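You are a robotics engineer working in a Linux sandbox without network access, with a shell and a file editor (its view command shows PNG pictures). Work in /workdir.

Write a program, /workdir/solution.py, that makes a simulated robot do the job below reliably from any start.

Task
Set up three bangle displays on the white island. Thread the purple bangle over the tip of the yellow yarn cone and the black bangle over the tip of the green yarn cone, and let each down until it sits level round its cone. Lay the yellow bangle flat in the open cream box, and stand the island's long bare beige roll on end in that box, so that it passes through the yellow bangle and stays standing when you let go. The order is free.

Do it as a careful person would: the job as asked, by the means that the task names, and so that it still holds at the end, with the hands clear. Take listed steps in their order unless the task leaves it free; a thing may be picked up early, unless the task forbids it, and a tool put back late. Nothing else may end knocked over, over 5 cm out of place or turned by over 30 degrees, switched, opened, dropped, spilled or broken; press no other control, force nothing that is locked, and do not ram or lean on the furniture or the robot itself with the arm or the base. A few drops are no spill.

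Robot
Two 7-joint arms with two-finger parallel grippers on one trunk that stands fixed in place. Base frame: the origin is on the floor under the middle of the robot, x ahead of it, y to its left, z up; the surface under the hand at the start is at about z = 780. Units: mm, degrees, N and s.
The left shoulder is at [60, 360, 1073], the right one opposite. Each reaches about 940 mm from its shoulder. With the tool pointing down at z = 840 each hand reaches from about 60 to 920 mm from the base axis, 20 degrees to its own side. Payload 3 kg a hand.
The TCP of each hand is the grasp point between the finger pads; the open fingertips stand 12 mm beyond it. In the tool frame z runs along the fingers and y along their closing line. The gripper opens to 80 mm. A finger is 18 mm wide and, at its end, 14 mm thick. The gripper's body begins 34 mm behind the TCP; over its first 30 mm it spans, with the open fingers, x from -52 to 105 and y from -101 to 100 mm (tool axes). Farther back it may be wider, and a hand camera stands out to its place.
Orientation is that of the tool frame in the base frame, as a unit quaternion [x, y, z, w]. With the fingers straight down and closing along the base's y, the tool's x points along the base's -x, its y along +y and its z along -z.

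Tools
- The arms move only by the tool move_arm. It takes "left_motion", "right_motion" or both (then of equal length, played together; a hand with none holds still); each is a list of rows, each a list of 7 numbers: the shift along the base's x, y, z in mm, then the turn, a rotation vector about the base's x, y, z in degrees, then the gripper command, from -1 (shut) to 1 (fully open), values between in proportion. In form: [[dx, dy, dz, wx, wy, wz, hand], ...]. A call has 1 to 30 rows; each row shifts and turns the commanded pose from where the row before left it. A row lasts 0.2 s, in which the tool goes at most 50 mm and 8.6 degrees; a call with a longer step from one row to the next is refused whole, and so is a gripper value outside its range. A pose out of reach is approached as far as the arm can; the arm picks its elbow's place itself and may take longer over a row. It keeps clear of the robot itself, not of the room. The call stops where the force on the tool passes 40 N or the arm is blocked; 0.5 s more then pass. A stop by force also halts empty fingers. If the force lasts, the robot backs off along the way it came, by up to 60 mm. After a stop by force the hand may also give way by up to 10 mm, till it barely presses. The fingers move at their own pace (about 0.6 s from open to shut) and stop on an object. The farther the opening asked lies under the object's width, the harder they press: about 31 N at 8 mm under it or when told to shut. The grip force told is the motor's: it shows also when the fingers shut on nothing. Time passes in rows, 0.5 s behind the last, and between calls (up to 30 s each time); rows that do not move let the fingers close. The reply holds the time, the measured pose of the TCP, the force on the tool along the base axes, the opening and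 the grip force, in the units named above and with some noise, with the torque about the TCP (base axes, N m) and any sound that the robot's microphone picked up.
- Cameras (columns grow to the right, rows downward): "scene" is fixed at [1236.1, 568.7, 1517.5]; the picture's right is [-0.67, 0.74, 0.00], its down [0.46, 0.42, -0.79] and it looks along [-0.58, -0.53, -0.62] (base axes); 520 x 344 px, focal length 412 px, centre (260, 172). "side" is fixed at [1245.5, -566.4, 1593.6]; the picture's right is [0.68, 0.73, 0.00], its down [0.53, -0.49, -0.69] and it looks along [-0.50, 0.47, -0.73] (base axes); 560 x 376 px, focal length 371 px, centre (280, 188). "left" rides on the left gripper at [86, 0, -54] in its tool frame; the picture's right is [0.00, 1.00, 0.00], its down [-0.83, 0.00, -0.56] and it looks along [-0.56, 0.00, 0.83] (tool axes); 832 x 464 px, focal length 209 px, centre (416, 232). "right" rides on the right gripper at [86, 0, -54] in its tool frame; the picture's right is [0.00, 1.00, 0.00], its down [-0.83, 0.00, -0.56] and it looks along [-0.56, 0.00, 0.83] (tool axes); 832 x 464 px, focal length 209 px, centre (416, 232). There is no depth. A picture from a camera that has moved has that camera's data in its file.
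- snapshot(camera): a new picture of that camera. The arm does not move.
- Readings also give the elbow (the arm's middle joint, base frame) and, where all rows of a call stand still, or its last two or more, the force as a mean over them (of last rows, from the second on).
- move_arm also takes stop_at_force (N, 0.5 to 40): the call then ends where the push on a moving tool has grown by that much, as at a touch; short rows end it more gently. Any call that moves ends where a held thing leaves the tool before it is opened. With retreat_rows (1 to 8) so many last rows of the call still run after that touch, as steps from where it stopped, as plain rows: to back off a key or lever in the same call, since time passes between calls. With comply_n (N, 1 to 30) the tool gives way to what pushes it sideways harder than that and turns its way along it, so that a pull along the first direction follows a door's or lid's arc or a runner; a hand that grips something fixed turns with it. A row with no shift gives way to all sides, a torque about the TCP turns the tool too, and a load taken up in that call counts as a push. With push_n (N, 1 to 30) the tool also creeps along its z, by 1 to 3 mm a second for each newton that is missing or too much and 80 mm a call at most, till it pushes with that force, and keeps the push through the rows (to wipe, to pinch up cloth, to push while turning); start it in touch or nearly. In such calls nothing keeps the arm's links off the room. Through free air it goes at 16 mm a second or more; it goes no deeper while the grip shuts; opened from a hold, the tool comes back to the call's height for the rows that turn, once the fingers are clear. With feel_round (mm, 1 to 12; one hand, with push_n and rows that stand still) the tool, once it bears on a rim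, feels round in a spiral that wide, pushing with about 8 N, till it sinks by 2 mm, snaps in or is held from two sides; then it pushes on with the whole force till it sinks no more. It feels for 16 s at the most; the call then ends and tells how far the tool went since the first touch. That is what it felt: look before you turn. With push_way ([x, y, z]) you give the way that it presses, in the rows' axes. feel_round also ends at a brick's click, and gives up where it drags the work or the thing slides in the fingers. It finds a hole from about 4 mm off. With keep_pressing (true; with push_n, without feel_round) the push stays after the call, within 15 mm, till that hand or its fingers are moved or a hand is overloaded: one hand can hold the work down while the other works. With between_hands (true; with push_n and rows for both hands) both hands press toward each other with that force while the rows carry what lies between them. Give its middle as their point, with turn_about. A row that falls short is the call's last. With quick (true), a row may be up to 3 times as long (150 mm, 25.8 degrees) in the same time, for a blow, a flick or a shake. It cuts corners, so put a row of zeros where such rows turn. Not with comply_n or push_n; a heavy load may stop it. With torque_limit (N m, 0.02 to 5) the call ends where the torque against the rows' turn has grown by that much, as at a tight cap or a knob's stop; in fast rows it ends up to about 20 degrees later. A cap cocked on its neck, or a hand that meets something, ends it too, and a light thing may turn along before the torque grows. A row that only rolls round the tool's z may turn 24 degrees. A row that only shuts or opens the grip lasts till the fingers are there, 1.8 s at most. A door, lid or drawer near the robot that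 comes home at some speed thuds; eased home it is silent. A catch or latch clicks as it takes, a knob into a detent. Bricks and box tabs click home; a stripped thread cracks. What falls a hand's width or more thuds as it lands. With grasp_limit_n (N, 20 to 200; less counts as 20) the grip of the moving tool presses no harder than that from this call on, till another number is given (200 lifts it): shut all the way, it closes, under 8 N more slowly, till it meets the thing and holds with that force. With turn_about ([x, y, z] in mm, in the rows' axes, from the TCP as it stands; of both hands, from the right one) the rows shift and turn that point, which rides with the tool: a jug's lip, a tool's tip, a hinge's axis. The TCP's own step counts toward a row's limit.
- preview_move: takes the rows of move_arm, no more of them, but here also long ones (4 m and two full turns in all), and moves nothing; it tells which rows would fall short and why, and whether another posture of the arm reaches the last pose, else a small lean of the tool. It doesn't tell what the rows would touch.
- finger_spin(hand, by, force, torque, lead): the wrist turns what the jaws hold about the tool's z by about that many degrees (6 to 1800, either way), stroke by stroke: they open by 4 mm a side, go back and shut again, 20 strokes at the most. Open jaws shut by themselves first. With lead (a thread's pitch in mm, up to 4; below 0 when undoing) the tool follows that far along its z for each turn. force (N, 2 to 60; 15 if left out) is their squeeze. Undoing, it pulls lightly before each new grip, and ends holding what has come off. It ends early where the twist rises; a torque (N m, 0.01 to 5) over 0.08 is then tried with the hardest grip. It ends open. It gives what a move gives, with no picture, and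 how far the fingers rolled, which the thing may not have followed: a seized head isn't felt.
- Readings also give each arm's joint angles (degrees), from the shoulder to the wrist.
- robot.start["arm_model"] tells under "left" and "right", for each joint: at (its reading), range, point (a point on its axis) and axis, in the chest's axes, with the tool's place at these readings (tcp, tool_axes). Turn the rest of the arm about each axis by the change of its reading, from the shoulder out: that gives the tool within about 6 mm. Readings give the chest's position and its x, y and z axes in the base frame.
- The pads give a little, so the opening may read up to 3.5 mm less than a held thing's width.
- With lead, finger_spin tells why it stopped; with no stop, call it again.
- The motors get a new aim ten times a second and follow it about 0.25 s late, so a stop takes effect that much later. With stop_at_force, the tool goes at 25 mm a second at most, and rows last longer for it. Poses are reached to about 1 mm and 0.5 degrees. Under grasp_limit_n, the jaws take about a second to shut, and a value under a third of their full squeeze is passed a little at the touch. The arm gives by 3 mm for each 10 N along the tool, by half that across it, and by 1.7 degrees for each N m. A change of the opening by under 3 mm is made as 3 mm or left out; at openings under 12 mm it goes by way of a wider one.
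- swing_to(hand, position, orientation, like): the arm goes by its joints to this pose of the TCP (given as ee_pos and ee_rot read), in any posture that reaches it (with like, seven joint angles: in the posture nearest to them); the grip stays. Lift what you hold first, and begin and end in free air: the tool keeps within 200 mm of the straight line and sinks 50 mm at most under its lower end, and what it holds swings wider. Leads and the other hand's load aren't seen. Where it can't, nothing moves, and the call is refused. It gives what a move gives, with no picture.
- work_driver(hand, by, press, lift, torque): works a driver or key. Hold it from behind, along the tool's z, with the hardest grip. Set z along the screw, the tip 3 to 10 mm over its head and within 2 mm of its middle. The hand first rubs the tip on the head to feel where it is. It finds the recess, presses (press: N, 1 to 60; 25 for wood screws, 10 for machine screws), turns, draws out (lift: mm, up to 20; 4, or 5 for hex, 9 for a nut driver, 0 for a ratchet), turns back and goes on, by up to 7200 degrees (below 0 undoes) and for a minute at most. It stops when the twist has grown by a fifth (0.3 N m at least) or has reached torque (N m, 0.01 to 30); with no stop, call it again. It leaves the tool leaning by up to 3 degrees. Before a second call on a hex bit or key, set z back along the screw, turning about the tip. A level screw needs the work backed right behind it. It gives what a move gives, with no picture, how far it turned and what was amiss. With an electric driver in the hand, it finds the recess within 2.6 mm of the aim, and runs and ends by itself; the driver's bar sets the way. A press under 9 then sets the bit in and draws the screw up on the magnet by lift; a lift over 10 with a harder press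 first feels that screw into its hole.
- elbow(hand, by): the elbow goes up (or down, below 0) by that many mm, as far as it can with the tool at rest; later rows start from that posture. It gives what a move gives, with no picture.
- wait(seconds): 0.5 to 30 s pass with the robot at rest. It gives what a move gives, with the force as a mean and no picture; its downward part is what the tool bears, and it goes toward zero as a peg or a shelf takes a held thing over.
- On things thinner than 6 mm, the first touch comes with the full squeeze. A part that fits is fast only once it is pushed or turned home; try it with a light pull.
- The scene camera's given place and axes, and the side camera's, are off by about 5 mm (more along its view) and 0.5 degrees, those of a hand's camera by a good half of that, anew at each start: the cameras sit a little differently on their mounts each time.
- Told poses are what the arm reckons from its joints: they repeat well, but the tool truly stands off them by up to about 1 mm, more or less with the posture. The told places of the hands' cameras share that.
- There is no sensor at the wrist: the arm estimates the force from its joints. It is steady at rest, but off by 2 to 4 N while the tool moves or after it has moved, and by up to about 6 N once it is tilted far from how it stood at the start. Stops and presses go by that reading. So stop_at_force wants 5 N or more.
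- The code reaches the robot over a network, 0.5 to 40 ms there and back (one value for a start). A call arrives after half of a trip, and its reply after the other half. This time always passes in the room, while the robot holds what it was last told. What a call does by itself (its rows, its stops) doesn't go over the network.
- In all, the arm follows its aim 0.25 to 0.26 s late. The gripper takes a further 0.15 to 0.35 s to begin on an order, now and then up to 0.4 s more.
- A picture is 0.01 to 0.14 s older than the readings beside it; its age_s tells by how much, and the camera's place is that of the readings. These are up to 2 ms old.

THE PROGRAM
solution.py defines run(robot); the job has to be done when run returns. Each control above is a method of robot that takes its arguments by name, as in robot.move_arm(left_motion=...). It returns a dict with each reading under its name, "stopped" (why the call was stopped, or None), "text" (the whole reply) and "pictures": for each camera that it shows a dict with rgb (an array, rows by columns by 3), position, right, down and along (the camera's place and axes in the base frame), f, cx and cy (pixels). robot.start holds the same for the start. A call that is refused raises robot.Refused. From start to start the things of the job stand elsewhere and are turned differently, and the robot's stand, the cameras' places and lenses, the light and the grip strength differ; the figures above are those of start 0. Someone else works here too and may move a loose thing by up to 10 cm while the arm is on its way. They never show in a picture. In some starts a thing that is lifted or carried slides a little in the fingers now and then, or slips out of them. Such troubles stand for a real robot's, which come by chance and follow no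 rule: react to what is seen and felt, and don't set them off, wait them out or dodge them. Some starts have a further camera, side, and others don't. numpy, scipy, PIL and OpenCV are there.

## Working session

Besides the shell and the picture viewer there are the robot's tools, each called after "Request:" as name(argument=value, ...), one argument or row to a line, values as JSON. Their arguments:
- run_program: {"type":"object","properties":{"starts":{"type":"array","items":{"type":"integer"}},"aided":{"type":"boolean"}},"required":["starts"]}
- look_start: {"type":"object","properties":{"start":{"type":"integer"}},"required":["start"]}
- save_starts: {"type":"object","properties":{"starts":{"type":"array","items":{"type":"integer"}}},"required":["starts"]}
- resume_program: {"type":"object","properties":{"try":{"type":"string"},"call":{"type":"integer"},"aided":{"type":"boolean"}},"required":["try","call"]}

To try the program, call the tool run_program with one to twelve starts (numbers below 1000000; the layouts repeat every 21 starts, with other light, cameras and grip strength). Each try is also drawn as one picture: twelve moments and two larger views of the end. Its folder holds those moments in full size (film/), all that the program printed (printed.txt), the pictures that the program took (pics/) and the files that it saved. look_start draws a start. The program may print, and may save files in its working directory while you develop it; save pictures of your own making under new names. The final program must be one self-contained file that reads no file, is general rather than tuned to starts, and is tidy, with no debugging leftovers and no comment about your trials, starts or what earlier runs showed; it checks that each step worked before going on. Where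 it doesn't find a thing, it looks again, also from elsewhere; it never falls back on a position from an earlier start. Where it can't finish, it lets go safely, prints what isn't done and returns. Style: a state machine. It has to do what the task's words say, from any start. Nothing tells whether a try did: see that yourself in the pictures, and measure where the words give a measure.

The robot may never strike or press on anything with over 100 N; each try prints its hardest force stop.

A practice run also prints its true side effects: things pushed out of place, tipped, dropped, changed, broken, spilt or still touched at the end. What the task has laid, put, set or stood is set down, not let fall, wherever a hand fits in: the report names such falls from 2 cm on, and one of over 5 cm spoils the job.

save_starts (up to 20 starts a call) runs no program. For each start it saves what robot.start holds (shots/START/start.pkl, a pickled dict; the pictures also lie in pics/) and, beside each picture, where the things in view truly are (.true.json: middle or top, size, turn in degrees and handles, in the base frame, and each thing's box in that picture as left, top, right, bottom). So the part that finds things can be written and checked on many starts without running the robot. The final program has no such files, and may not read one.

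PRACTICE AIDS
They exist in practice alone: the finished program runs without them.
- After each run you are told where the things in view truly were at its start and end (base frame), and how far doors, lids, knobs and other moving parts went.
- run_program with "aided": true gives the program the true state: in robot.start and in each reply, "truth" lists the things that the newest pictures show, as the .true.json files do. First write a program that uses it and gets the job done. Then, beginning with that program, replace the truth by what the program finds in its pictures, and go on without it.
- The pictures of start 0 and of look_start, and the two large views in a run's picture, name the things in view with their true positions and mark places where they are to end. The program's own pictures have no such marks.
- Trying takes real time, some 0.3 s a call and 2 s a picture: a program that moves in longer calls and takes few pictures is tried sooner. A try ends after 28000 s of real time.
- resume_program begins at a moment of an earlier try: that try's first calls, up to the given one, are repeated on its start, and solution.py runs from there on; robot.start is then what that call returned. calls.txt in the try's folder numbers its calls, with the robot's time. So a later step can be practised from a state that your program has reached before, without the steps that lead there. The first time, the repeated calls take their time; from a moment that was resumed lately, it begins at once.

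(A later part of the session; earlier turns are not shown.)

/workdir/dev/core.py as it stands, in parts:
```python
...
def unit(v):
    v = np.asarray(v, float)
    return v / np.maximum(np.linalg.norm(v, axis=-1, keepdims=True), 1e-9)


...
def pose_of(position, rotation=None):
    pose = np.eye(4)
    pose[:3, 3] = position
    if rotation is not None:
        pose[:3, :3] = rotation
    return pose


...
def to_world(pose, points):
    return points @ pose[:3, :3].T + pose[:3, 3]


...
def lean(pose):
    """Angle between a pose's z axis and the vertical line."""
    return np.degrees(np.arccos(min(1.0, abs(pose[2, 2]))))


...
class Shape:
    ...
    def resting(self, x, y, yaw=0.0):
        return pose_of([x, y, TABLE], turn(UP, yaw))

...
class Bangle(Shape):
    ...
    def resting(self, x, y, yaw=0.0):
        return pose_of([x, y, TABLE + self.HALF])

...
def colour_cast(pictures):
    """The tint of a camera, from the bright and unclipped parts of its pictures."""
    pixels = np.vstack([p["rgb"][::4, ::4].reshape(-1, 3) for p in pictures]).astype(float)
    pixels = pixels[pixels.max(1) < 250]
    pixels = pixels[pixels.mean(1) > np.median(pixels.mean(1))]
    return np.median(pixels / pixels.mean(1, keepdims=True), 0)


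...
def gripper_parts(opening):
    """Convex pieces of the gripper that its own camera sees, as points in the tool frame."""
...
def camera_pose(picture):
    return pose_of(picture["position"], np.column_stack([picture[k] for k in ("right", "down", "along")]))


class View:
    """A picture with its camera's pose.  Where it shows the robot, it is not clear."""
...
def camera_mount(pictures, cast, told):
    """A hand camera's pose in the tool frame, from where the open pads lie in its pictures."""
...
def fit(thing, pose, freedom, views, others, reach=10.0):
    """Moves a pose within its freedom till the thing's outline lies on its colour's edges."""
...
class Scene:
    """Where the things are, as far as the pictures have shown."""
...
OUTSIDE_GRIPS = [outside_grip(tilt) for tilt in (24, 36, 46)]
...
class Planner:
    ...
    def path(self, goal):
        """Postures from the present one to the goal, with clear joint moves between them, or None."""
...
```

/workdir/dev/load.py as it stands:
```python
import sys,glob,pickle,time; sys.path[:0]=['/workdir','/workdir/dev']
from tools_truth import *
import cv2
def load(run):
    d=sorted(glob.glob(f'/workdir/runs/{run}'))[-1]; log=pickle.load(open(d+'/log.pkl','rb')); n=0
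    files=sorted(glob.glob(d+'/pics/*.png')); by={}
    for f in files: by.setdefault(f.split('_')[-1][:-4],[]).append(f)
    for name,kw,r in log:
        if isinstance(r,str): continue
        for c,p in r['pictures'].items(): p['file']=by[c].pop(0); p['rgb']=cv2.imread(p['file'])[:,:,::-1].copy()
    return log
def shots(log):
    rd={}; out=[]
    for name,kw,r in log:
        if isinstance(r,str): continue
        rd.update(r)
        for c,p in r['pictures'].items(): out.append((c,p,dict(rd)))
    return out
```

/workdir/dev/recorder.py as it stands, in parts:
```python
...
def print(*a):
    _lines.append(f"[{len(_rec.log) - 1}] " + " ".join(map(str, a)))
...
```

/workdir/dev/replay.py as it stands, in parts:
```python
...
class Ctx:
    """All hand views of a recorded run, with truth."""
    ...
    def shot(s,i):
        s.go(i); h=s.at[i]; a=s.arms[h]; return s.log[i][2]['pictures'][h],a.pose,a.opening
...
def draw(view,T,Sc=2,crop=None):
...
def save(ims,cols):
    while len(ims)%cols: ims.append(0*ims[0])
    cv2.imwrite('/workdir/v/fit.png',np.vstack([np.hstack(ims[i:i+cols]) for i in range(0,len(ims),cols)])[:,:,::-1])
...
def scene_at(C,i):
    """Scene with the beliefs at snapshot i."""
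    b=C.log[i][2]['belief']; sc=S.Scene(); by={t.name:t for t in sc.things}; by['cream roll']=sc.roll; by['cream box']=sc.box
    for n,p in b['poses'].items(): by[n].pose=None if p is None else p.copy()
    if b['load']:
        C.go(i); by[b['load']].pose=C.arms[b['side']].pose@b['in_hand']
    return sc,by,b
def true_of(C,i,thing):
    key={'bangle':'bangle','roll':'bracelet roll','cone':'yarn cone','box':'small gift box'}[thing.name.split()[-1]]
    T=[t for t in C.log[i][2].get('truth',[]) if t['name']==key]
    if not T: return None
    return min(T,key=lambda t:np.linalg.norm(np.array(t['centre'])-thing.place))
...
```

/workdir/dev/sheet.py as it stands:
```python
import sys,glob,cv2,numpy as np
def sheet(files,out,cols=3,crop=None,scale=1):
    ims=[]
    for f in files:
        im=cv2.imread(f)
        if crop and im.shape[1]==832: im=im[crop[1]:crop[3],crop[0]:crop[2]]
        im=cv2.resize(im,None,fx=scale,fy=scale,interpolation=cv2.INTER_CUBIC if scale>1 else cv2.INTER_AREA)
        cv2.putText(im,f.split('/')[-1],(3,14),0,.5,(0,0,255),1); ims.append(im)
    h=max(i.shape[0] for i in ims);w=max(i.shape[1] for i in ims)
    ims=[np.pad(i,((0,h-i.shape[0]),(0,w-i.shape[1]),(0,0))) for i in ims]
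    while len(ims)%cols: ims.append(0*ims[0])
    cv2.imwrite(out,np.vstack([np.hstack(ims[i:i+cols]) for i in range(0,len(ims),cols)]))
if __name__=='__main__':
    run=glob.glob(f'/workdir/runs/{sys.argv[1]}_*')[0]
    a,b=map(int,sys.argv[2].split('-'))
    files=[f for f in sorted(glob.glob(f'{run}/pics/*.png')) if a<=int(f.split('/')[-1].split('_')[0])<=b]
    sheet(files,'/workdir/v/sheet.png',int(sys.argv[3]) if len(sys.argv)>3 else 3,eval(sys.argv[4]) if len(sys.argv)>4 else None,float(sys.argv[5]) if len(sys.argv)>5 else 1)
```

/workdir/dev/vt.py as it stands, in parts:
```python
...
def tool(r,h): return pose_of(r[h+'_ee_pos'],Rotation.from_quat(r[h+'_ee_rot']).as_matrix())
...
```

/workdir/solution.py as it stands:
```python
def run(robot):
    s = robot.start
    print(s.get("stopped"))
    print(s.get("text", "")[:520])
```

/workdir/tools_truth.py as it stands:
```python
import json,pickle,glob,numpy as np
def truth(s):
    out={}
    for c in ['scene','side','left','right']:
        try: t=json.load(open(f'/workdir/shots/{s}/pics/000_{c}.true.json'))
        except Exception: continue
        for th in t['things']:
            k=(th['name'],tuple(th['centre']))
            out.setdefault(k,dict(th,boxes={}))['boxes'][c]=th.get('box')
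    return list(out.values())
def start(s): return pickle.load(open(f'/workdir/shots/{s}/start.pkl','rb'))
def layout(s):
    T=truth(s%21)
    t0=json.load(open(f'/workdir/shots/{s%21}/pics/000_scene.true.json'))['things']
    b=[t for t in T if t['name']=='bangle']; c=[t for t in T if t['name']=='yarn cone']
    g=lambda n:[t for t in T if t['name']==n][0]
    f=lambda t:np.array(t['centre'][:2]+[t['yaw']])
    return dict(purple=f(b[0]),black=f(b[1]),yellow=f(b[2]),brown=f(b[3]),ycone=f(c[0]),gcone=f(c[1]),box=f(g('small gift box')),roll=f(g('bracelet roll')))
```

```bash
cd /workdir && cp dev/final_v2.py solution.py && cat > dev/carries.py <<'EOF'
import sys,glob,pickle,numpy as np
from scipy.spatial.transform import Rotation as R
for d in sorted(glob.glob(f'/workdir/runs/{sys.argv[1]}')):
    try: log=pickle.load(open(d+'/log.pkl','rb'))
    except Exception: continue
    out=[]
    for i,(n,kw,r) in enumerate(log):
        if n!='move_arm' or isinstance(r,str): continue
        h='left' if 'left_motion' in kw else 'right'
        m=np.array(kw[h+'_motion'])
        if abs(m[:,2].sum()-110)<1 and len(m)==8 and not r['stopped'] and r[h+'_finger_force']>10:
            j=i+1
            while log[j][0] in('wait','snapshot'): j+=1
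            q=[np.array(r[h+'_joint angles'])]; R0=R.from_quat(r[h+'_ee_rot']); tilt=0; zs=[]
            while log[j][0]=='swing_to' and log[j][1]['hand']==h and not isinstance(log[j][2],str):
                rr=log[j][2]; q.append(np.array(rr[h+'_joint angles'])); zs.append(rr[h+'_ee_pos'][2])
                tilt=max(tilt,np.degrees(np.arccos(np.clip((R.from_quat(rr[h+'_ee_rot'])*R0.inv()).as_matrix()[2,2],-1,1)))); j+=1
            if len(q)>1:
                w=r[h+'_gripper_width']
                out.append(f"{'out' if w>60 else 'in' if w<36.5 else 'roll'} n{len(q)-1} dq{np.abs(np.diff(q,axis=0)).max(1).sum():.0f} t{tilt:.0f} z{max(zs):.0f}")
    print(d[-3:],' | '.join(out))
EOF
python3 dev/carries.py '016_*';python3 dev/carries.py '029_*'; sed -n 66,150p runs/031_start351/calls.txt | paste - - - - - -; ls runs/031_start351/pics/*right.png | xargs -n1 basename | paste -s
```

```text
301 out n3 dq86 t11 z1046 | out n2 dq44 t4 z966 | roll n4 dq142 t93 z1129
302 out n2 dq30 t4 z1043 | out n2 dq56 t4 z1034 | roll n3 dq122 t94 z1182
303 out n2 dq32 t4 z1035 | out n2 dq24 t4 z965 | roll n4 dq149 t93 z1093
304 out n2 dq19 t4 z967 | out n2 dq61 t4 z1024 | roll n5 dq208 t91 z1083
305 out n2 dq37 t4 z977 | out n3 dq71 t10 z1042 | roll n3 dq127 t91 z1116
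306 out n2 dq54 t4 z1040 | out n1 dq16 t0 z964 | roll n4 dq157 t91 z1096
307 out n2 dq31 t4 z971 | out n2 dq30 t4 z977 | roll n4 dq141 t93 z1082
308 out n2 dq38 t4 z1042 | out n2 dq45 t4 z966 | roll n3 dq121 t92 z1096
309 out n2 dq50 t4 z1034 | roll n3 dq141 t98 z1292 | out n2 dq58 t5 z966
310 out n4 dq190 t60 z1254 | out n2 dq35 t4 z979 | roll n3 dq116 t92 z1085
311 out n2 dq50 t4 z1040 | out n2 dq23 t4 z970 | roll n5 dq155 t93 z1095 | roll n3 dq124 t94 z1198
312 out n4 dq213 t71 z967 | out n2 dq42 t4 z979 | roll n3 dq121 t91 z1270
332 out n3 dq75 t9 z1057 | out n2 dq23 t4 z970 | roll n4 dq124 t90 z1179
334 out n2 dq41 t4 z1029 | out n2 dq48 t6 z1041 | roll n5 dq211 t91 z1084
335 out n2 dq39 t4 z1041 | out n2 dq30 t4 z1033 | roll n3 dq112 t91 z1076
336 out n2 dq36 t4 z1042 | roll n4 dq144 t93 z1089 | out n3 dq60 t9 z1099
337 out n2 dq32 t4 z1046 | out n3 dq82 t6 z1025 | roll n4 dq154 t97 z1151
338 out n2 dq62 t4 z1045 | out n2 dq23 t4 z1028 | roll n3 dq119 t91 z1076
339 out n2 dq33 t4 z1026 | out n2 dq54 t9 z1107 | roll n3 dq124 t93 z1193
340 out n2 dq60 t9 z1129 | out n2 dq32 t4 z978 | roll n4 dq127 t92 z1084
341 out n2 dq34 t5 z1037 | out n4 dq151 t40 z1041 | roll n4 dq130 t93 z1117
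342 out n2 dq30 t4 z1031 | out n2 dq38 t4 z1044 | roll n6 dq245 t90 z1075
343 out n3 dq82 t9 z1047 | out n4 dq136 t34 z1039 | roll n4 dq160 t103 z1324
344 out n2 dq27 t4 z1042 | out n2 dq58 t4 z1036 | roll n4 dq134 t92 z1098
66 92.4 s swing_to	67 93.5 s wait	68 93.5 s snapshot	69 95.1 s move_arm	70 96.1 s wait	71 96.1 s snapshot
72 98.3 s move_arm	73 99.3 s wait	74 99.3 s snapshot	75 101.0 s move_arm	76 103.0 s move_arm	77 105.1 s move_arm
78 106.1 s wait	79 106.1 s snapshot	80 107.2 s swing_to	81 109.4 s swing_to	82 110.4 s wait	83 110.4 s snapshot
84 111.4 s move_arm	85 113.7 s move_arm	86 114.8 s wait	87 114.8 s snapshot	88 119.4 s move_arm	89 120.5 s move_arm
90 121.5 s wait	91 121.5 s snapshot	92 123.0 s move_arm	93 124.0 s wait	94 124.1 s snapshot	95 125.1 s move_arm
96 127.4 s move_arm	97 128.5 s wait	98 128.5 s snapshot	99 132.9 s move_arm	100 134.1 s move_arm	101 135.1 s wait
102 135.1 s snapshot	103 136.5 s move_arm	104 137.6 s wait	105 137.6 s snapshot	106 138.4 s move_arm	107 140.8 s move_arm
108 141.8 s wait	109 141.8 s snapshot	110 146.3 s move_arm	111 147.5 s move_arm	112 148.5 s wait	113 148.5 s snapshot
114 149.9 s move_arm	115 151.0 s wait	116 155.8 s move_arm	117 156.9 s wait	118 159.0 s move_arm	119 162.5 s move_arm
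120 167.0 s move_arm	121 168.0 s move_arm	122 169.1 s move_arm	123 174.0 s move_arm	124 175.8 s swing_to	125 178.2 s swing_to
126 179.3 s swing_to	127 182.3 s swing_to	128 183.4 s wait	129 183.4 s snapshot	130 185.7 s swing_to	131 186.7 s wait
132 186.8 s snapshot	133 188.3 s swing_to	134 189.3 s wait	135 189.3 s snapshot	136 191.6 s swing_to	137 192.6 s wait
138 192.6 s snapshot	139 193.7 s swing_to	140 194.7 s wait	141 194.7 s snapshot	142 196.8 s swing_to	143 197.8 s wait
144 197.8 s snapshot	145 198.0 s snapshot	146 198.0 s snapshot	147 206.8 s move_arm	148 209.0 s swing_to	149 210.0 s wait
150 210.0 s snapshot					
000_right.png	023_right.png	028_right.png	031_right.png	082_right.png	086_right.png	089_right.png	095_right.png	100_right.png	105_right.png	110_right.png	113_right.png	118_right.png	123_right.png	126_right.png	130_right.png	135_right.png	164_right.png	167_right.png	171_right.png	222_right.png	226_right.png	275_right.png	278_right.png	281_right.png
```

```bash
cd /workdir && python3 - <<'EOF'
import sys,json
sys.path.insert(0,'dev')
from sheet import sheet
fs=[f'runs/031_start351/pics/{n}_right.png' for n in ('095','100','105','110','118','130')]
sheet(fs,'v/sheet.png',3,(286,120,546,400),1.6)
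for f in fs: print(json.load(open(f[:-3]+'json'))['position'])
EOF
cat dev/replay.py | head -50; sed -n '/^def held_fit/,/^class Scene/p' src/20_vision.py
```

```text
[653.6, -275.1, 1008.3]
[930.0, -330.0, 1067.6]
[929.0, -329.2, 1020.0]
[929.2, -328.4, 987.7]
[936.8, -331.7, 1018.3]
[935.7, -332.5, 1018.3]
import sys; sys.path[:0]=['/workdir','/workdir/dev']
import numpy as np, cv2, time, importlib
from load import *
import core as S
np.set_printoptions(suppress=True,precision=1,linewidth=220)
class Ctx:
    """All hand views of a recorded run, with truth."""
    def __init__(s,run):
        s.log=log=load(run); rd=dict(log[0][2]); s.rd0=dict(rd); s.at={}; s.reads={}
        for i,(n,kw,r) in enumerate(log):
            if isinstance(r,str): continue
            rd.update(r); s.reads[i]=dict(rd)
            if n=='snapshot': s.at[i]=kw['camera']
        s.arms={h:S.Arm(None,h,dict(s.rd0)) for h in('left','right')}
        for h,a in s.arms.items(): a.calibrate([s.shot(i) for i in [i for i,c in s.at.items() if c==h][:3]])
    def go(s,i):
        for a in s.arms.values(): a.readings.update(s.reads[i])
    def shot(s,i):
        s.go(i); h=s.at[i]; a=s.arms[h]; return s.log[i][2]['pictures'][h],a.pose,a.opening
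    def view(s,i):
        sh=s.shot(i); h=s.at[i]; v=s.arms[h].view(sh,s.arms['left' if h=='right' else 'right'].balls()); v.rgb=sh[0]['rgb']; v.tool=sh[1]; return v
    def truth(s,i,name): return [t for t in s.log[i][2].get('truth',[]) if name in t['name']]
def draw(view,T,Sc=2,crop=None):
    im=cv2.resize(view.rgb,None,fx=Sc,fy=Sc,interpolation=cv2.INTER_CUBIC)
    m=cv2.resize(view.clear,None,fx=Sc,fy=Sc)<.5; im[m]=im[m]*.7
    for t in T:
        if t.pose is None: continue
        P,N=S.outline(view,t,t.pose,[o for o in T if o is not t and o.pose is not None])
        for u in view.project(P)[0]: cv2.circle(im,tuple(((u+.5)*Sc).astype(int).tolist()),1,(255,0,0),-1)
    if crop: im=im[int(crop[1]*Sc):int(crop[3]*Sc),int(crop[0]*Sc):int(crop[2]*Sc)]
    return im
def save(ims,cols):
    while len(ims)%cols: ims.append(0*ims[0])
    cv2.imwrite('/workdir/v/fit.png',np.vstack([np.hstack(ims[i:i+cols]) for i in range(0,len(ims),cols)])[:,:,::-1])
class Player:
    class Refused(Exception): pass
    class End(Exception): pass
    def __init__(s,run,upto=10**9): s.log=load(run); s.start=s.log[0][2]; s.i=0; s.upto=min(upto,len(s.log)-1)
    def __getattr__(s,name):
        def f(**kw):
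            if s.i>=s.upto: raise Player.End()
            s.i+=1; n,k,r=s.log[s.i]
            if n!=name: print('diverged at',s.i,n,name); raise Player.End()
            if isinstance(r,str): raise s.Refused(r)
            return r
        return f
def replay(run,upto=10**9):
    p=Player(run,upto); J=S.Job(p)
    try: J.run()
    except Player.End: pass
def held_fit(thing, pose, tool, views, others, deadband):
    """Fits a thing that is held.

    The roll's sides show how it has slid out of the fingers or turned about their line;
    a slide along its length is believed only where its end shows that plainly.
    A bangle is free in all ways, but a tilt is believed only beyond the deadband.
    """
    slides = np.hstack([tool[:3, :3].T, np.zeros((3, 3))])
    if isinstance(thing.shape, Roll):
        freedom = np.vstack([slides[2], np.r_[0, 0, 0, tool[:3, 1]], slides[0]])
        by_sides = fit(thing, pose, freedom[:2], views, others, 18)
        by_end = fit(thing, by_sides.pose, freedom, views, others, 18)
        return by_end if by_end.beats(by_sides) else by_sides
    free = fit(thing, pose, FREE, views, others, 10)
    if differ(free.pose, pose, np.inf, deadband):
        return free
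    return fit(thing, pose_of(free.pose[:3, 3], pose[:3, :3]), slides, views, others, 3)


def proposals(thing, views, count, raised=0.0):
    """The most likely resting poses of a thing, from a top view of its colour."""
    cell, shape = 4.0, thing.shape
    grid = np.stack(np.meshgrid(np.arange(330, 1120, cell), np.arange(-780, 720, cell),
                                TABLE + shape.sight_height + raised, indexing="ij"), -1)[:, :, 0]
    total, weight = 0, 1e-3
    for view in views:
        pixels, depth = view.project(grid)
        shown = view.sample(view.clear, pixels) / np.maximum(depth / 300, 0.5)
        for colour in shape.veils:
            shown *= 1 - view.sample(view.maps[colour], pixels)
        total, weight = total + shown * view.sample(view.maps[thing.colour], pixels), weight + shown
    top = (total / weight).astype(np.float32)
    span = np.arange(-160, 161, cell)
    patch = np.stack(np.meshgrid(span, span, TABLE + shape.sight_height, indexing="ij"), -1)[:, :, 0]
    scores = []
    for yaw in shape.turns:
        gap = shape.distance(to_local(shape.resting(0, 0, yaw), patch))
        inside, around = gap < 0, (gap > 8) & (gap < 22)
        scores.append(cv2.filter2D(top, -1, inside / inside.sum() - around / around.sum()))
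    score, turns = np.max(scores, 0), np.argmax(scores, 0)
    peaks = np.argwhere((score == ndimage.maximum_filter(score, 13)) & (score > 0.1))
    peaks = sorted(map(tuple, peaks), key=lambda peak: -score[peak])[:count]
    return [shifted(shape.resting(*grid[peak][:2], shape.turns[turns[peak]]), raised * UP)
            for peak in peaks]


class Clutter:
    """The space that other things may fill: what no view shows to be empty."""

    CELL, TALL = 10.0, 170.0
    LOW = np.array([480.0, -850.0, TABLE + 8])
    SIZE = (72, 160, 45)

    def __init__(self, views, far_views, things):
        cells = self.LOW + self.CELL * np.moveaxis(np.indices(self.SIZE), 0, -1)
        empty, filled = np.zeros(self.SIZE, bool), np.zeros(self.SIZE, int)
        for view in views + far_views:
            known = view.cover([to_world(t.pose, t.shape.points * 1.08) for t in things], 3)
            doubt = np.ones((7, 7) if view in far_views else (3, 3), np.uint8)
            bare = cv2.erode((view.maps["bare"] > 0.5).astype(np.uint8), doubt)
            verdict = (view.clear * np.where(bare, 1, 2 - 2 * known)).astype(np.uint8)
            column, row = np.moveaxis(view.project(cells)[0].round().clip(0, 9999).astype(int), -1, 0)
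            seen = verdict[row.clip(0, len(verdict) - 1), column.clip(0, verdict.shape[1] - 1)]
            empty |= seen == 1
            filled += seen == 2
        solid = (filled >= 2) & ~empty
        for thing in things:
            solid[solid] = thing.bulk(cells[solid]) > 12
        self.solid = self.supported(solid)
        self.field = self.CELL * (ndimage.distance_transform_edt(~self.solid) - 0.5
                                  - ndimage.distance_transform_edt(self.solid))

    def supported(self, solid):
        """Keeps what stands on the island.

        Bright metal passes for empty, so tall things are taken to go on upwards, and
        loose parts above them count too.
        """
        labels, _ = ndimage.label(solid, np.ones((3, 3, 3)))
        standing = solid & np.isin(labels, labels[3:, :, 0])
        high = standing & (np.arange(self.SIZE[2]) * self.CELL > self.TALL)
        footprint = (standing & np.isin(labels, labels[high])).any(2)
        above = ndimage.binary_dilation(footprint, iterations=2)[..., None]
        return standing | (solid & above) | np.logical_or.accumulate(high, axis=2)

    def bulk(self, points):
        index = (points - self.LOW) / self.CELL
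        inside = np.clip(index, 0, np.array(self.SIZE) - 1)
        gap = ndimage.map_coordinates(self.field, np.moveaxis(inside, -1, 0), order=1)
        beyond = self.CELL * np.linalg.norm(index - inside, axis=-1)
        return np.where(beyond > 0, np.hypot(np.maximum(gap, 0), beyond), gap)


class Scene:
```

View /workdir/v/sheet.png

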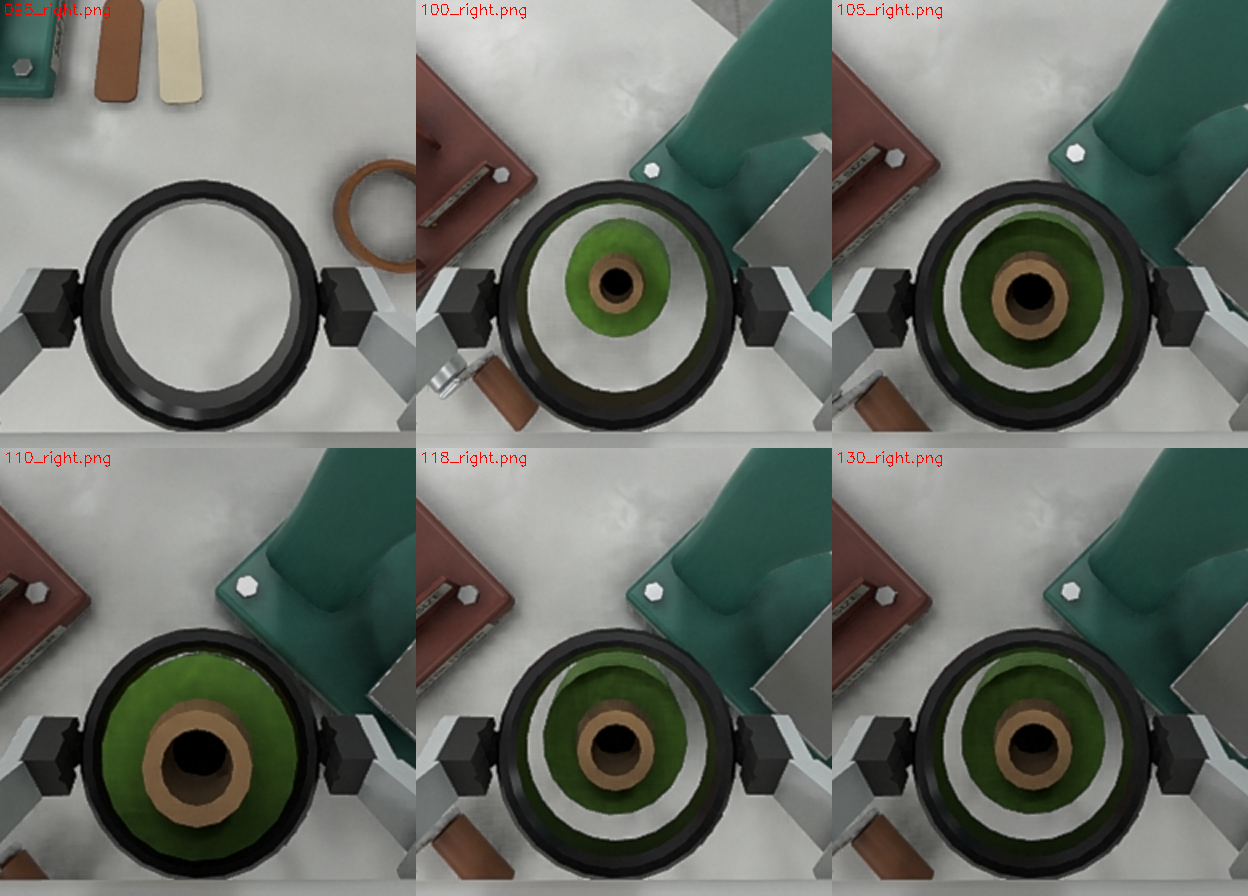

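```bash
cd /workdir && sed -n '1,/^def held_fit/p' src/20_vision.py | sed -n '1,215p'; cat runs/031_start351/pics/110_right.json | head -c 600; cat dev/load.py
```

```text
# --------------------------------------------------------------------------
# Seeing
# --------------------------------------------------------------------------

PAD_MIDDLES = np.array([[3.0, -43.95, 0.0], [3.0, 43.95, 0.0]])   # open pads, tool frame
FREE = np.eye(6)                        # freedoms of a fit: rows of (shift, turn)
SLIDE = FREE[[0, 1, 5]]


class Fit(namedtuple("Fit", "pose support seen")):
    """A fitted pose, the share of its outline points that lie on edges, and their number."""

    SURE, ENOUGH = 0.56, 24

    @property
    def sound(self):
        return self.support > self.SURE and self.seen >= self.ENOUGH

    def beats(self, other):
        return self.support > other.support + 0.12


def colour_cast(pictures):
    """The tint of a camera, from the bright and unclipped parts of its pictures."""
    pixels = np.vstack([p["rgb"][::4, ::4].reshape(-1, 3) for p in pictures]).astype(float)
    pixels = pixels[pixels.max(1) < 250]
    pixels = pixels[pixels.mean(1) > np.median(pixels.mean(1))]
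    return np.median(pixels / pixels.mean(1, keepdims=True), 0)


def colour_maps(rgb, cast):
    """For each colour, how much of it (0 to 1) every pixel shows."""
    image = rgb / cast
    image = (image / np.percentile(image[::4, ::4].mean(2), 80)).astype(np.float32)
    hue, sat, val = cv2.split(cv2.cvtColor(cv2.GaussianBlur(image, (0, 0), 0.6), cv2.COLOR_RGB2HSV))

    def near(middle, full, none):
        return ramp(np.abs((hue - middle + 180) % 360 - 180), none, full)

    return {
        "yellow": near(48, 8, 16) * ramp(sat, 0.12, 0.65),
        "gold": near(48, 8, 16) * np.minimum(ramp(sat, 0.12, 0.65), ramp(sat * val, 0.11, 0.39)),
        "purple": near(267, 22, 40) * ramp(sat, 0.04, 0.42),
        "green": near(92, 22, 36) * ramp(sat, 0.08, 0.55),
        "brown": near(20, 10, 18) * ramp(sat, 0.05, 0.45),
        "black": ramp(val, 0.7, 0.25) * ramp(sat * val, 0.13, 0.07),
        "cream": near(42, 14, 26) * ramp(sat, 0.04, 0.2) * ramp(sat, 0.55, 0.36),
        "bare": ramp(sat, 0.13, 0.09) * ramp(val, 0.38, 0.46),
        "light": val,
    }


def gripper_parts(opening):
    """Convex pieces of the gripper that its own camera sees, as points in the tool frame."""
    parts = [corners((-21, 20), (-104, 104), (-36, -100))]
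    for side in (-1, 1):
        def block(half, near, far, z):
            return corners((-half, half), side * (opening / 2 + np.array([near, far])), (z,))
        parts += [np.vstack([block(9, 0, 15, 13), block(9.5, 0, 16, -5)]),
                  np.vstack([block(9.5, 8, 16, -5), block(11, 18, 28, -24)]),
                  np.vstack([block(11, 14, 28, -20), block(11, 10, 28, -42)])]
    return parts


def camera_pose(picture):
    return pose_of(picture["position"], np.column_stack([picture[k] for k in ("right", "down", "along")]))


class View:
    """A picture with its camera's pose.  Where it shows the robot, it is not clear."""

    def __init__(self, picture, cast, camera, balls, solids=()):
        self.camera = camera
        self.focal = picture["f"]
        self.middle = np.array([picture["cx"], picture["cy"]]) - 0.5
        self.maps = colour_maps(picture["rgb"], cast)
        cubes = [ball[:3] + 0.9 * ball[3] * corners(*[(-1, 1)] * 3) for ball in balls]
        self.clear = 1 - self.cover([*solids, *cubes], 2).astype(np.float32)
        self.clear[[0, 1, -2, -1]] = self.clear[:, [0, 1, -2, -1]] = 0

    def project(self, points):
        local = to_local(self.camera, points)
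        depth = np.maximum(local[..., 2], 1e-3)
        return self.middle + self.focal * local[..., :2] / depth[..., None], depth

    @staticmethod
    def sample(image, pixels):
        return ndimage.map_coordinates(image, [pixels[..., 1], pixels[..., 0]], order=1)

    def cover(self, solids, grow):
        """Mask of the convex solids, each given by its points."""
        mask = np.zeros(self.maps["light"].shape, np.uint8)
        for points in solids:
            pixels, depth = self.project(points)
            if (depth > 8).sum() > 2:
                cv2.fillConvexPoly(mask, cv2.convexHull(pixels[depth > 8].round().astype(np.int32)), 1)
        return cv2.dilate(mask, np.ones((2 * grow + 1, 2 * grow + 1), np.uint8))

    def filling(self, thing, pose, others):
        """By how much a thing's own colour prevails in the pixels that it would cover in a pose."""
        hidden = self.cover([to_world(other.pose, other.shape.points) for other in others], 1)
        inside = self.cover([to_world(pose, thing.shape.points)], 0) > hidden
        return np.sum(self.clear[inside] * (self.maps[thing.colour][inside] - 0.4))


def camera_mount(pictures, cast, told):
    """A hand camera's pose in the tool frame, from where the open pads lie in its pictures."""
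    light = np.max([colour_maps(p["rgb"], cast)["light"] for p in pictures], 0)
    dark = cv2.morphologyEx((light < 0.45).astype(np.uint8), cv2.MORPH_OPEN, np.ones((5, 5), np.uint8))
    _, _, stats, middles = cv2.connectedComponentsWithStats(dark)
    middles = middles[1:][stats[1:, cv2.CC_STAT_AREA] > 600]
    focal, middle = pictures[0]["f"], np.array([pictures[0]["cx"], pictures[0]["cy"]]) - 0.5

    def mount(x):
        return told @ pose_of(x[:3], Rotation.from_rotvec(x[3:], degrees=True).as_matrix())

    def pixels(x):
        pads = to_local(mount(x), PAD_MIDDLES)
        return middle + focal * pads[:, :2] / pads[:, 2:]

    gaps = np.linalg.norm(pixels(np.zeros(6))[:, None] - middles, axis=2)
    if not len(middles) or gaps.min(1).max() > 35:
        return told
    found, spread = middles[gaps.argmin(1)], np.array([2, 2, 4, 0.3, 0.3, 0.3])
    return mount(optimize.least_squares(
        lambda x: np.r_[(pixels(x) - found).ravel() / 0.4, x / spread], np.zeros(6)).x)


def hull_samples(view, points):
    """Points along the outline of a convex solid, and its outward normals in the picture."""
    pixels, depth = view.project(points)
    points, pixels = points[depth > 8], pixels[depth > 8]
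    if len(points) < 3:
        return np.zeros((0, 3)), np.zeros((0, 2))
    start = cv2.convexHull(pixels.astype(np.float32), returnPoints=False)[:, 0]
    end = np.roll(start, -1)
    along = pixels[end] - pixels[start]
    run = np.r_[0, np.cumsum(np.minimum(np.linalg.norm(along, axis=1), 300))]
    marks = np.linspace(0, run[-1], int(np.clip(run[-1] / 3, 24, 160)), endpoint=False)
    edge = np.searchsorted(run, marks, "right") - 1
    share = ((marks - run[edge]) / np.maximum(np.diff(run)[edge], 1e-6))[:, None]
    return (points[start][edge] * (1 - share) + points[end][edge] * share,
            unit(along[edge][:, ::-1] * [1, -1]))


def outline(view, thing, pose, others):
    """The part of a thing's outline that the view can show.

    That leaves out what is hidden, and what lies before something of the same colour.
    A bore counts only from afar: from near by, its glossy wall mirrors what lies behind it.
    """
    eye, shape = view.camera[:3, 3], thing.shape
    points, normals = hull_samples(view, to_world(pose, shape.points))
    for rim in shape.holes if np.linalg.norm(eye - pose[:3, 3]) > 220 else ():
        edge, inward = hull_samples(view, to_world(pose, rim))
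        rays = edge[:, None] + unit(eye - edge)[:, None] * np.arange(-40, 41, 2)[:, None]
        through = shape.distance(to_local(pose, rays)).min(1, initial=0) > -1
        points, normals = np.vstack([points, edge[through]]), np.vstack([normals, -inward[through]])
    pixels = view.project(points)[0]
    keep = view.sample(view.clear, pixels) > 0.99
    for colour in shape.veils:
        keep &= view.sample(view.maps[colour], pixels + normals) < 0.5
    length = np.linalg.norm(eye - points, axis=1, keepdims=True)
    way = (eye - points) / length
    for other in others:
        size = other.shape.size
        nearest = np.sum((other.place - points) * way, 1, keepdims=True)
        if np.linalg.norm(points + nearest * way - other.place, axis=1).min(initial=size) < size:
            start = -np.inf if other.colour == thing.colour else 3
            steps = np.clip(nearest + np.linspace(-size, size, 48), start, length)
            keep &= other.distance(points[:, None] + way[:, None] * steps[..., None]).min(1) > 0.7
    return points[keep], normals[keep]


def find_edges(view, colour, pixels, normals, reach):
    """Offset along each normal of the place where the colour ends, and that edge's strength."""
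    steps = np.arange(-np.ceil(reach) - 2, np.ceil(reach) + 2.1, 0.5)
    lines = pixels[:, None] + steps[:, None] * normals[:, None]
    profile = view.sample(view.maps[colour], lines)
    fall = ndimage.correlate1d(profile, np.array([1, 2, 2, 1, 0, -1, -2, -2, -1]) / 6, axis=1)
    fall *= ndimage.minimum_filter1d(view.sample(view.clear, lines), 5, axis=1) > 0.99
    best = (fall * np.exp(-0.5 * (steps / reach) ** 2))[:, 4:-4].argmax(1) + 4
    before, peak, after = (fall[np.arange(len(best)), best + k] for k in (-1, 0, 1))
    fine = np.clip(0.5 * (after - before) / np.maximum(2 * peak - before - after, 1e-6), -1, 1)
    return steps[best] + 0.5 * fine, peak


def fit(thing, pose, freedom, views, others, reach=10.0):
    """Moves a pose within its freedom till the thing's outline lies on its colour's edges."""
    scale = np.array([1, 1, 1, 0.02, 0.02, 0.02])
    freedom = freedom * scale
    for span in np.r_[reach, np.geomspace(reach, 1.5, 6), 0]:
        rows, misses, weights, hits = [], [], [], []
        for view in views:
            points, normals = outline(view, thing, pose, others)
            if len(points) < 6:
                continue
            pixels, depth = view.project(points)
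            per_mm = view.focal / np.median(depth)
            width = 1.5 + max(span, 1.5) * per_mm
            miss, strength = find_edges(view, thing.colour, pixels, normals, width)
            slope = np.column_stack([view.focal * normals,
                                     -np.sum(normals * (pixels - view.middle), 1)])
            slope = slope / depth[:, None] @ view.camera[:3, :3].T
            rows.append(np.hstack([slope, np.cross(points - pose[:3, 3], slope)]) @ freedom.T)
            misses.append(miss)
            stretch = 1 + np.sum((pixels - view.middle) ** 2, 1) / view.focal ** 2
            weights.append(ramp(strength, 0.1, 0.3) / (stretch + (miss / (0.4 * width)) ** 2) ** 2)
            hits.append((strength > 0.16) & (np.abs(miss) < stretch + thing.shape.slack * per_mm))
        if not rows:
            return Fit(pose, 0.0, 0)
        if span:
            rows, weights = np.vstack(rows), np.concatenate(weights)
            step = np.linalg.solve(rows.T * weights @ rows + 0.3 * np.eye(len(freedom)),
                                   rows.T * weights @ np.concatenate(misses)) @ freedom
{"position": [929.2, -328.4, 987.7], "right": [-0.7093, -0.7049, 0.0021], "down": [-0.6907, 0.6944, -0.2019], "along": [0.1409, -0.1447, -0.9794], "f": 209.0, "cx": 416.0, "cy": 232.0, "age_s": 0.106}import sys,glob,pickle,time; sys.path[:0]=['/workdir','/workdir/dev']
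from tools_truth import *
import cv2
def load(run):
    d=sorted(glob.glob(f'/workdir/runs/{run}'))[-1]; log=pickle.load(open(d+'/log.pkl','rb')); n=0
    files=sorted(glob.glob(d+'/pics/*.png')); by={}
    for f in files: by.setdefault(f.split('_')[-1][:-4],[]).append(f)
    for name,kw,r in log:
        if isinstance(r,str): continue
        for c,p in r['pictures'].items(): p['file']=by[c].pop(0); p['rgb']=cv2.imread(p['file'])[:,:,::-1].copy()
    return log
def shots(log):
    rd={}; out=[]
    for name,kw,r in log:
        if isinstance(r,str): continue
        rd.update(r)
        for c,p in r['pictures'].items(): out.append((c,p,dict(rd)))
    return out
```

```bash
cd /workdir && cat > dev/t351.py <<'EOF'
import sys,json; sys.path[:0]=['/workdir','/workdir/dev']
import numpy as np,cv2, core as S
from replay import draw,save
np.set_printoptions(suppress=True,precision=1,linewidth=200)
def pic(n):
    p=json.load(open(f'runs/031_start351/pics/{n}_right.json')); p['rgb']=cv2.imread(f'runs/031_start351/pics/{n}_right.png')[:,:,::-1].copy(); return p
told=S.pose_of([86,0,-54],np.column_stack([[0,1,0],S.unit([-.83,0,-.56]),S.unit([-.56,0,.83])]))
P=[pic(n) for n in('023','028','031')]
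cast=S.colour_cast(P); mount=S.camera_mount(P,cast,told)
sc=S.Scene(); b=sc.bangles[1]; cone=sc.cones[1]; cone.pose=cone.shape.resting(918,-315)
grip=S.OUTSIDE_GRIPS[2]; ih=grip.in_hand; ims=[]
for n in ('095','100','105','110','113','118','123','126','130','135'):
    p=pic(n); tool=S.camera_pose(p)@np.linalg.inv(told)
    v=S.View(p,cast,tool@mount,np.zeros((0,4)),[S.to_world(tool,x) for x in S.gripper_parts(77)]); v.rgb=p['rgb']
    g=tool@grip.in_hand
    f=S.fit(b,g,S.FREE,[v],[cone],10); s=S.fit(b,g,np.hstack([tool[:3,:3].T,np.zeros((3,3))]),[v],[cone],10)
    rel=np.linalg.inv(g)@f.pose
    print(n,'nominal lean %.1f'%S.lean(g),g[:3,3],'| free lean %.1f'%S.lean(f.pose),'rel',rel[:3,3],np.degrees(rel[:2,2]),'sup %.2f'%f.support,f.seen,'| slid',(np.linalg.inv(g)@s.pose)[:3,3],'sup %.2f'%s.support)
    b.pose=f.pose
    if n in('105','110','123'): ims.append(draw(v,[b],2,(316,200,516,400)))
    if n=='110': ims.append(cv2.resize((255*v.maps['black'][200:400,316:516,None]).repeat(3,2).astype('uint8'),None,fx=2,fy=2))
save(ims,4)
EOF
dev/py dev/t351.py
```

```text
095 nominal lean 0.0 [ 653.3 -257.2  899.3] | free lean 0.9 rel [-0.  -0.  -0.9] [-1.   1.1] sup 1.00 115 | slid [ 0.  -0.1 -1.1] sup 1.00
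100 nominal lean 0.4 [ 917.3 -317.4  958.6] | free lean 2.0 rel [-0.  -0.2 -0.2] [-2.2 -1.2] sup 1.00 113 | slid [ 0.1 -0.1 -0.6] sup 1.00
105 nominal lean 0.6 [ 916.7 -316.2  911. ] | free lean 2.9 rel [-0.  -0.4 -0.2] [-2.3 -2. ] sup 0.98 110 | slid [ 0.1 -0.2 -0.6] sup 0.99
110 nominal lean 0.4 [ 916.7 -316.1  878.6] | free lean 12.3 rel [-0.3 -1.5  2.3] [-10.8  -6.4] sup 0.96 112 | slid [ 0.1 -0.3 -0.4] sup 0.93
113 nominal lean 0.1 [ 917.  -316.1  954.7] | free lean 2.0 rel [-0.  -0.3 -0.3] [-1.7 -1.6] sup 1.00 113 | slid [ 0.  -0.1 -0.5] sup 1.00
118 nominal lean 4.3 [ 917.  -317.2  910.6] | free lean 1.6 rel [-0.  -0.4 -0.2] [-2.4 -2. ] sup 0.99 112 | slid [ 0.1 -0.2 -0.5] sup 0.99
123 nominal lean 4.7 [ 917.  -316.9  878.6] | free lean 13.0 rel [-0.2 -2.6  4.5] [-15.   -8.7] sup 0.95 111 | slid [ 0.  -0.2 -0.6] sup 0.88
126 nominal lean 4.7 [ 916.7 -317.   952. ] | free lean 2.9 rel [-0.  -0.3 -0.4] [-1.4 -1.6] sup 1.00 112 | slid [ 0.  -0.1 -0.6] sup 1.00
130 nominal lean 4.1 [ 916.9 -317.   910.6] | free lean 2.0 rel [ 0.  -0.4 -0.1] [-2.3 -2.5] sup 0.98 111 | slid [ 0.1 -0.2 -0.5] sup 0.97
135 nominal lean 4.0 [ 917.  -316.7  878.4] | free lean 13.9 rel [-0.2 -2.7  4.7] [-15.1  -8.9] sup 0.93 113 | slid [ 0.  -0.2 -0.6] sup 0.88
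```

View /workdir/v/fit.png

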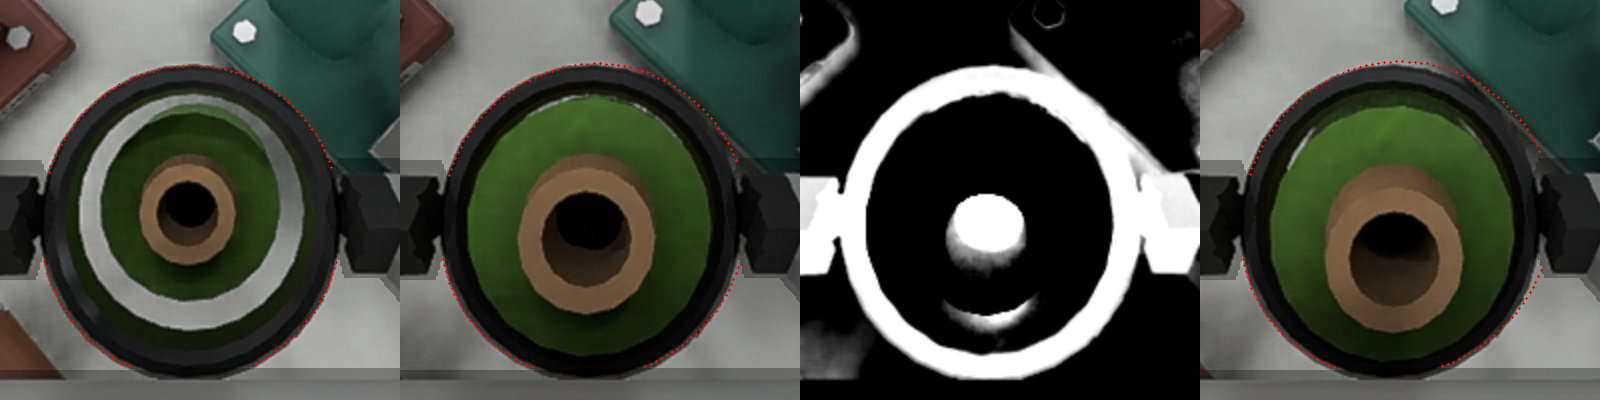

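```bash
cd /workdir && cat dev/evalt.py | head -60; cat tools_truth.py | head -40; python3 - <<'EOF'
import glob,pickle
for d in sorted(glob.glob('runs/*/log.pkl')):
    log=pickle.load(open(d,'rb'))
    t=sum(1 for n,k,r in log if not isinstance(r,str) and 'truth' in r); b=sum(1 for n,k,r in log if not isinstance(r,str) and 'belief' in r)
    if t and b: print(d.split('/')[1],end=' ')
EOF
```

```text
from replay import *
from collections import defaultdict
res=defaultdict(list); bad=[]
def rec(kind,t,pose,tr,tag,f=None):
    if tr is None or 'brown' in t.name: return
    if pose is None: bad.append(f'{tag} {kind} {t.name} LOST'); return
    e=pose[:3,3]-np.array(tr['centre'],float)
    if not t.shape.portable: e[2]=0
    tilt=abs(90-tr['tilt'] if 'roll' in t.name else tr['tilt']); d=abs(S.lean(pose)-tilt)*(not('roll' in t.name and tilt>60))
    if np.linalg.norm(e)>6 or d>6 or (f and f.support<.68): bad.append(f'{tag} {kind} {t.name} e{e} tilt {S.lean(pose):.0f}/{tilt}'+(f' s{f.support:.2f} n{f.seen}' if f else ''))
    res[kind,t.name].append((np.hypot(*e[:2]),abs(e[2]),d,f.support if f else 1))
def nearest(C,idx,t,pose):
    u=S.Thing(t.name,t.colour,t.shape); u.pose=pose if pose is not None else t.pose
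    if u.pose is None: return {}
    return min(filter(None,(true_of(C,k,u) for k in idx)),key=lambda x:np.linalg.norm(np.array(x['centre'])-u.place),default=None)
for run in RUNS(sys.argv[1]):
    C=Ctx(run); sur=[k for k,c in C.at.items() if c in('left','right') and C.log[k][2]['belief']['state']=='survey']
    for n in range(0,min(len(sur)-5,18),6):
        idx=sur[n:n+6]; sc,by,b=scene_at(C,idx[0]); V=[C.view(k) for k in idx]; S.Clutter=lambda *a:None
        sc.survey(V,[])
        for t in sc.things: rec('survey' if n==0 else 'again',t,t.pose,nearest(C,idx,t,t.pose),f'{run[-2:]}:{idx[0]}',t.pose is not None and S.fit(t,t.pose,S.SLIDE,V,sc.known(but=t),2))
    for i,c in C.at.items():
        b=C.log[i][2]['belief']
        if b['state']=='survey': continue
        sc,by,b=scene_at(C,i); t=by[b['goal'][1]]; v=C.view(i); tag=f'{run[-2:]}:{i}'
        base=by[{'purple bangle':'yellow cone','black bangle':'green cone','yellow bangle':'cream box','roll':'yellow bangle'}[t.name]]
        if b['load'] and b['goal'][0]!='OnIsland':
            f=S.held_fit(t,t.pose,C.arms[b['side']].pose,[v],sc.known(but=t),10 if t.colour=='gold' else 4); rec('held',t,f.pose,true_of(C,i,t),tag,f)
            if b['state'] in('lower','line_up'): p=sc.track(base,[v]); rec('base',base,p,nearest(C,[i],base,p),tag,p is not None and S.fit(base,p,S.SLIDE,[v],sc.known(but=base),2))
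        elif not b['load']:
            p=sc.track(t,[v]); rec(b['state'],t,p,nearest(C,[i],t,p),tag,p is not None and S.fit(t,p,S.SLIDE,[v],sc.known(but=t),2))
for key in sorted(res):
    a=np.array(res[key],float)
    if 'q' not in sys.argv[2:]: print(f"{key[0]:7s} {key[1]:13s} n{len(a):3d} xy {a[:,0].mean():.1f}/{a[:,0].max():.1f} z {a[:,1].max():.1f} tilt {a[:,2].max():.1f} sup {a[:,3].mean():.2f}/{a[:,3].min():.2f}")
print('\n'.join(bad))
import json,pickle,glob,numpy as np
def truth(s):
    out={}
    for c in ['scene','side','left','right']:
        try: t=json.load(open(f'/workdir/shots/{s}/pics/000_{c}.true.json'))
        except Exception: continue
        for th in t['things']:
            k=(th['name'],tuple(th['centre']))
            out.setdefault(k,dict(th,boxes={}))['boxes'][c]=th.get('box')
    return list(out.values())
def start(s): return pickle.load(open(f'/workdir/shots/{s}/start.pkl','rb'))
def layout(s):
    T=truth(s%21)
    t0=json.load(open(f'/workdir/shots/{s%21}/pics/000_scene.true.json'))['things']
    b=[t for t in T if t['name']=='bangle']; c=[t for t in T if t['name']=='yarn cone']
    g=lambda n:[t for t in T if t['name']==n][0]
    f=lambda t:np.array(t['centre'][:2]+[t['yaw']])
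    return dict(purple=f(b[0]),black=f(b[1]),yellow=f(b[2]),brown=f(b[3]),ycone=f(c[0]),gcone=f(c[1]),box=f(g('small gift box')),roll=f(g('bracelet roll')))Traceback (most recent call last):
  File "<stdin>", line 4, in <module>
  File "<stdin>", line 4, in <genexpr>
ValueError: too many values to unpack (expected 3)
```

```bash
cd /workdir && tail -22 dev/replay.py; cat > dev/tilts.py <<'EOF'
from replay import *
import pickle,glob
cases=[]
for d in sorted(glob.glob('runs/*/log.pkl')):
    try:
        log=pickle.load(open(d,'rb'))
        if not any(not isinstance(r,str) and 'truth' in r and 'belief' in r for n,k,r in log): continue
        run=d.split('/')[1]; C=Ctx(run)
    except Exception as e: continue
    for i,c in C.at.items():
        b=C.log[i][2]['belief']
        if b['state']=='survey' or not b['load'] or b['load']=='roll' or c!=b['side']: continue
        try:
            sc,by,b=scene_at(C,i); t=by[b['load']]; tr=true_of(C,i,t)
        except Exception as e: continue
        if tr is None: continue
        sh=C.shot(i); a=C.arms[c]
        cases.append(dict(tag=f'{run}:{i}',name=t.name,pose=t.pose,shot=sh,cast=a.cast,mount=a.mount,poses=b['poses'],tilt=tr['tilt'],centre=tr['centre'],state=b['state']))
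pickle.dump(cases,open('/tmp/held_cases.pkl','wb'))
print(len(cases)); print([(c['tag'][-12:],c['name'][:3],c['tilt']) for c in cases if c['tilt']>5])
EOF
dev/py dev/tilts.py
```

```text
    """Job with the scene from the six survey snapshots that end before call `survey`, and readings of call i."""
    class R: start=C.rd0
    J=S.Job(R); idx=[k for k,c in C.at.items() if c in('left','right') and k<=survey][-6:]
    V=[C.view(k) for k in idx]; balls=np.vstack([a.balls() for a in C.arms.values()])
    F=[C.log[k][2]['pictures'][c] for k,c in C.at.items() if c in('scene','side') and idx[-1]<k<=survey]
    J.scene.survey(V,[S.View(p,S.colour_cast([p]),S.camera_pose(p),balls) for p in F]); J.V=V
    for a in J.arms: a.mount,a.cast=C.arms[a.side].mount,C.arms[a.side].cast
    J.arms[0].readings.update(C.reads[i]); return J
def scene_at(C,i):
    """Scene with the beliefs at snapshot i."""
    b=C.log[i][2]['belief']; sc=S.Scene(); by={t.name:t for t in sc.things}; by['cream roll']=sc.roll; by['cream box']=sc.box
    for n,p in b['poses'].items(): by[n].pose=None if p is None else p.copy()
    if b['load']:
        C.go(i); by[b['load']].pose=C.arms[b['side']].pose@b['in_hand']
    return sc,by,b
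def true_of(C,i,thing):
    key={'bangle':'bangle','roll':'bracelet roll','cone':'yarn cone','box':'small gift box'}[thing.name.split()[-1]]
    T=[t for t in C.log[i][2].get('truth',[]) if t['name']==key]
    if not T: return None
    return min(T,key=lambda t:np.linalg.norm(np.array(t['centre'])-thing.place))
def states(run): print(' '.join(__import__('re').sub(r'cpu [0-9.]* ?','',l.strip()) for l in open(f'/workdir/runs/{run}/states.txt') if '] Done' not in l))
RUNS=lambda pat:[d.split('/')[-1] for d in sorted(glob.glob('/workdir/runs/'+pat))]
587
[('_start72:117', 'yel', 6), ('_start74:211', 'rol', 11), ('_start74:215', 'rol', 11), ('_start74:246', 'rol', 10), ('_start74:250', 'rol', 10), ('5_start97:90', 'bla', 6), ('5_start97:94', 'bla', 6)]
```

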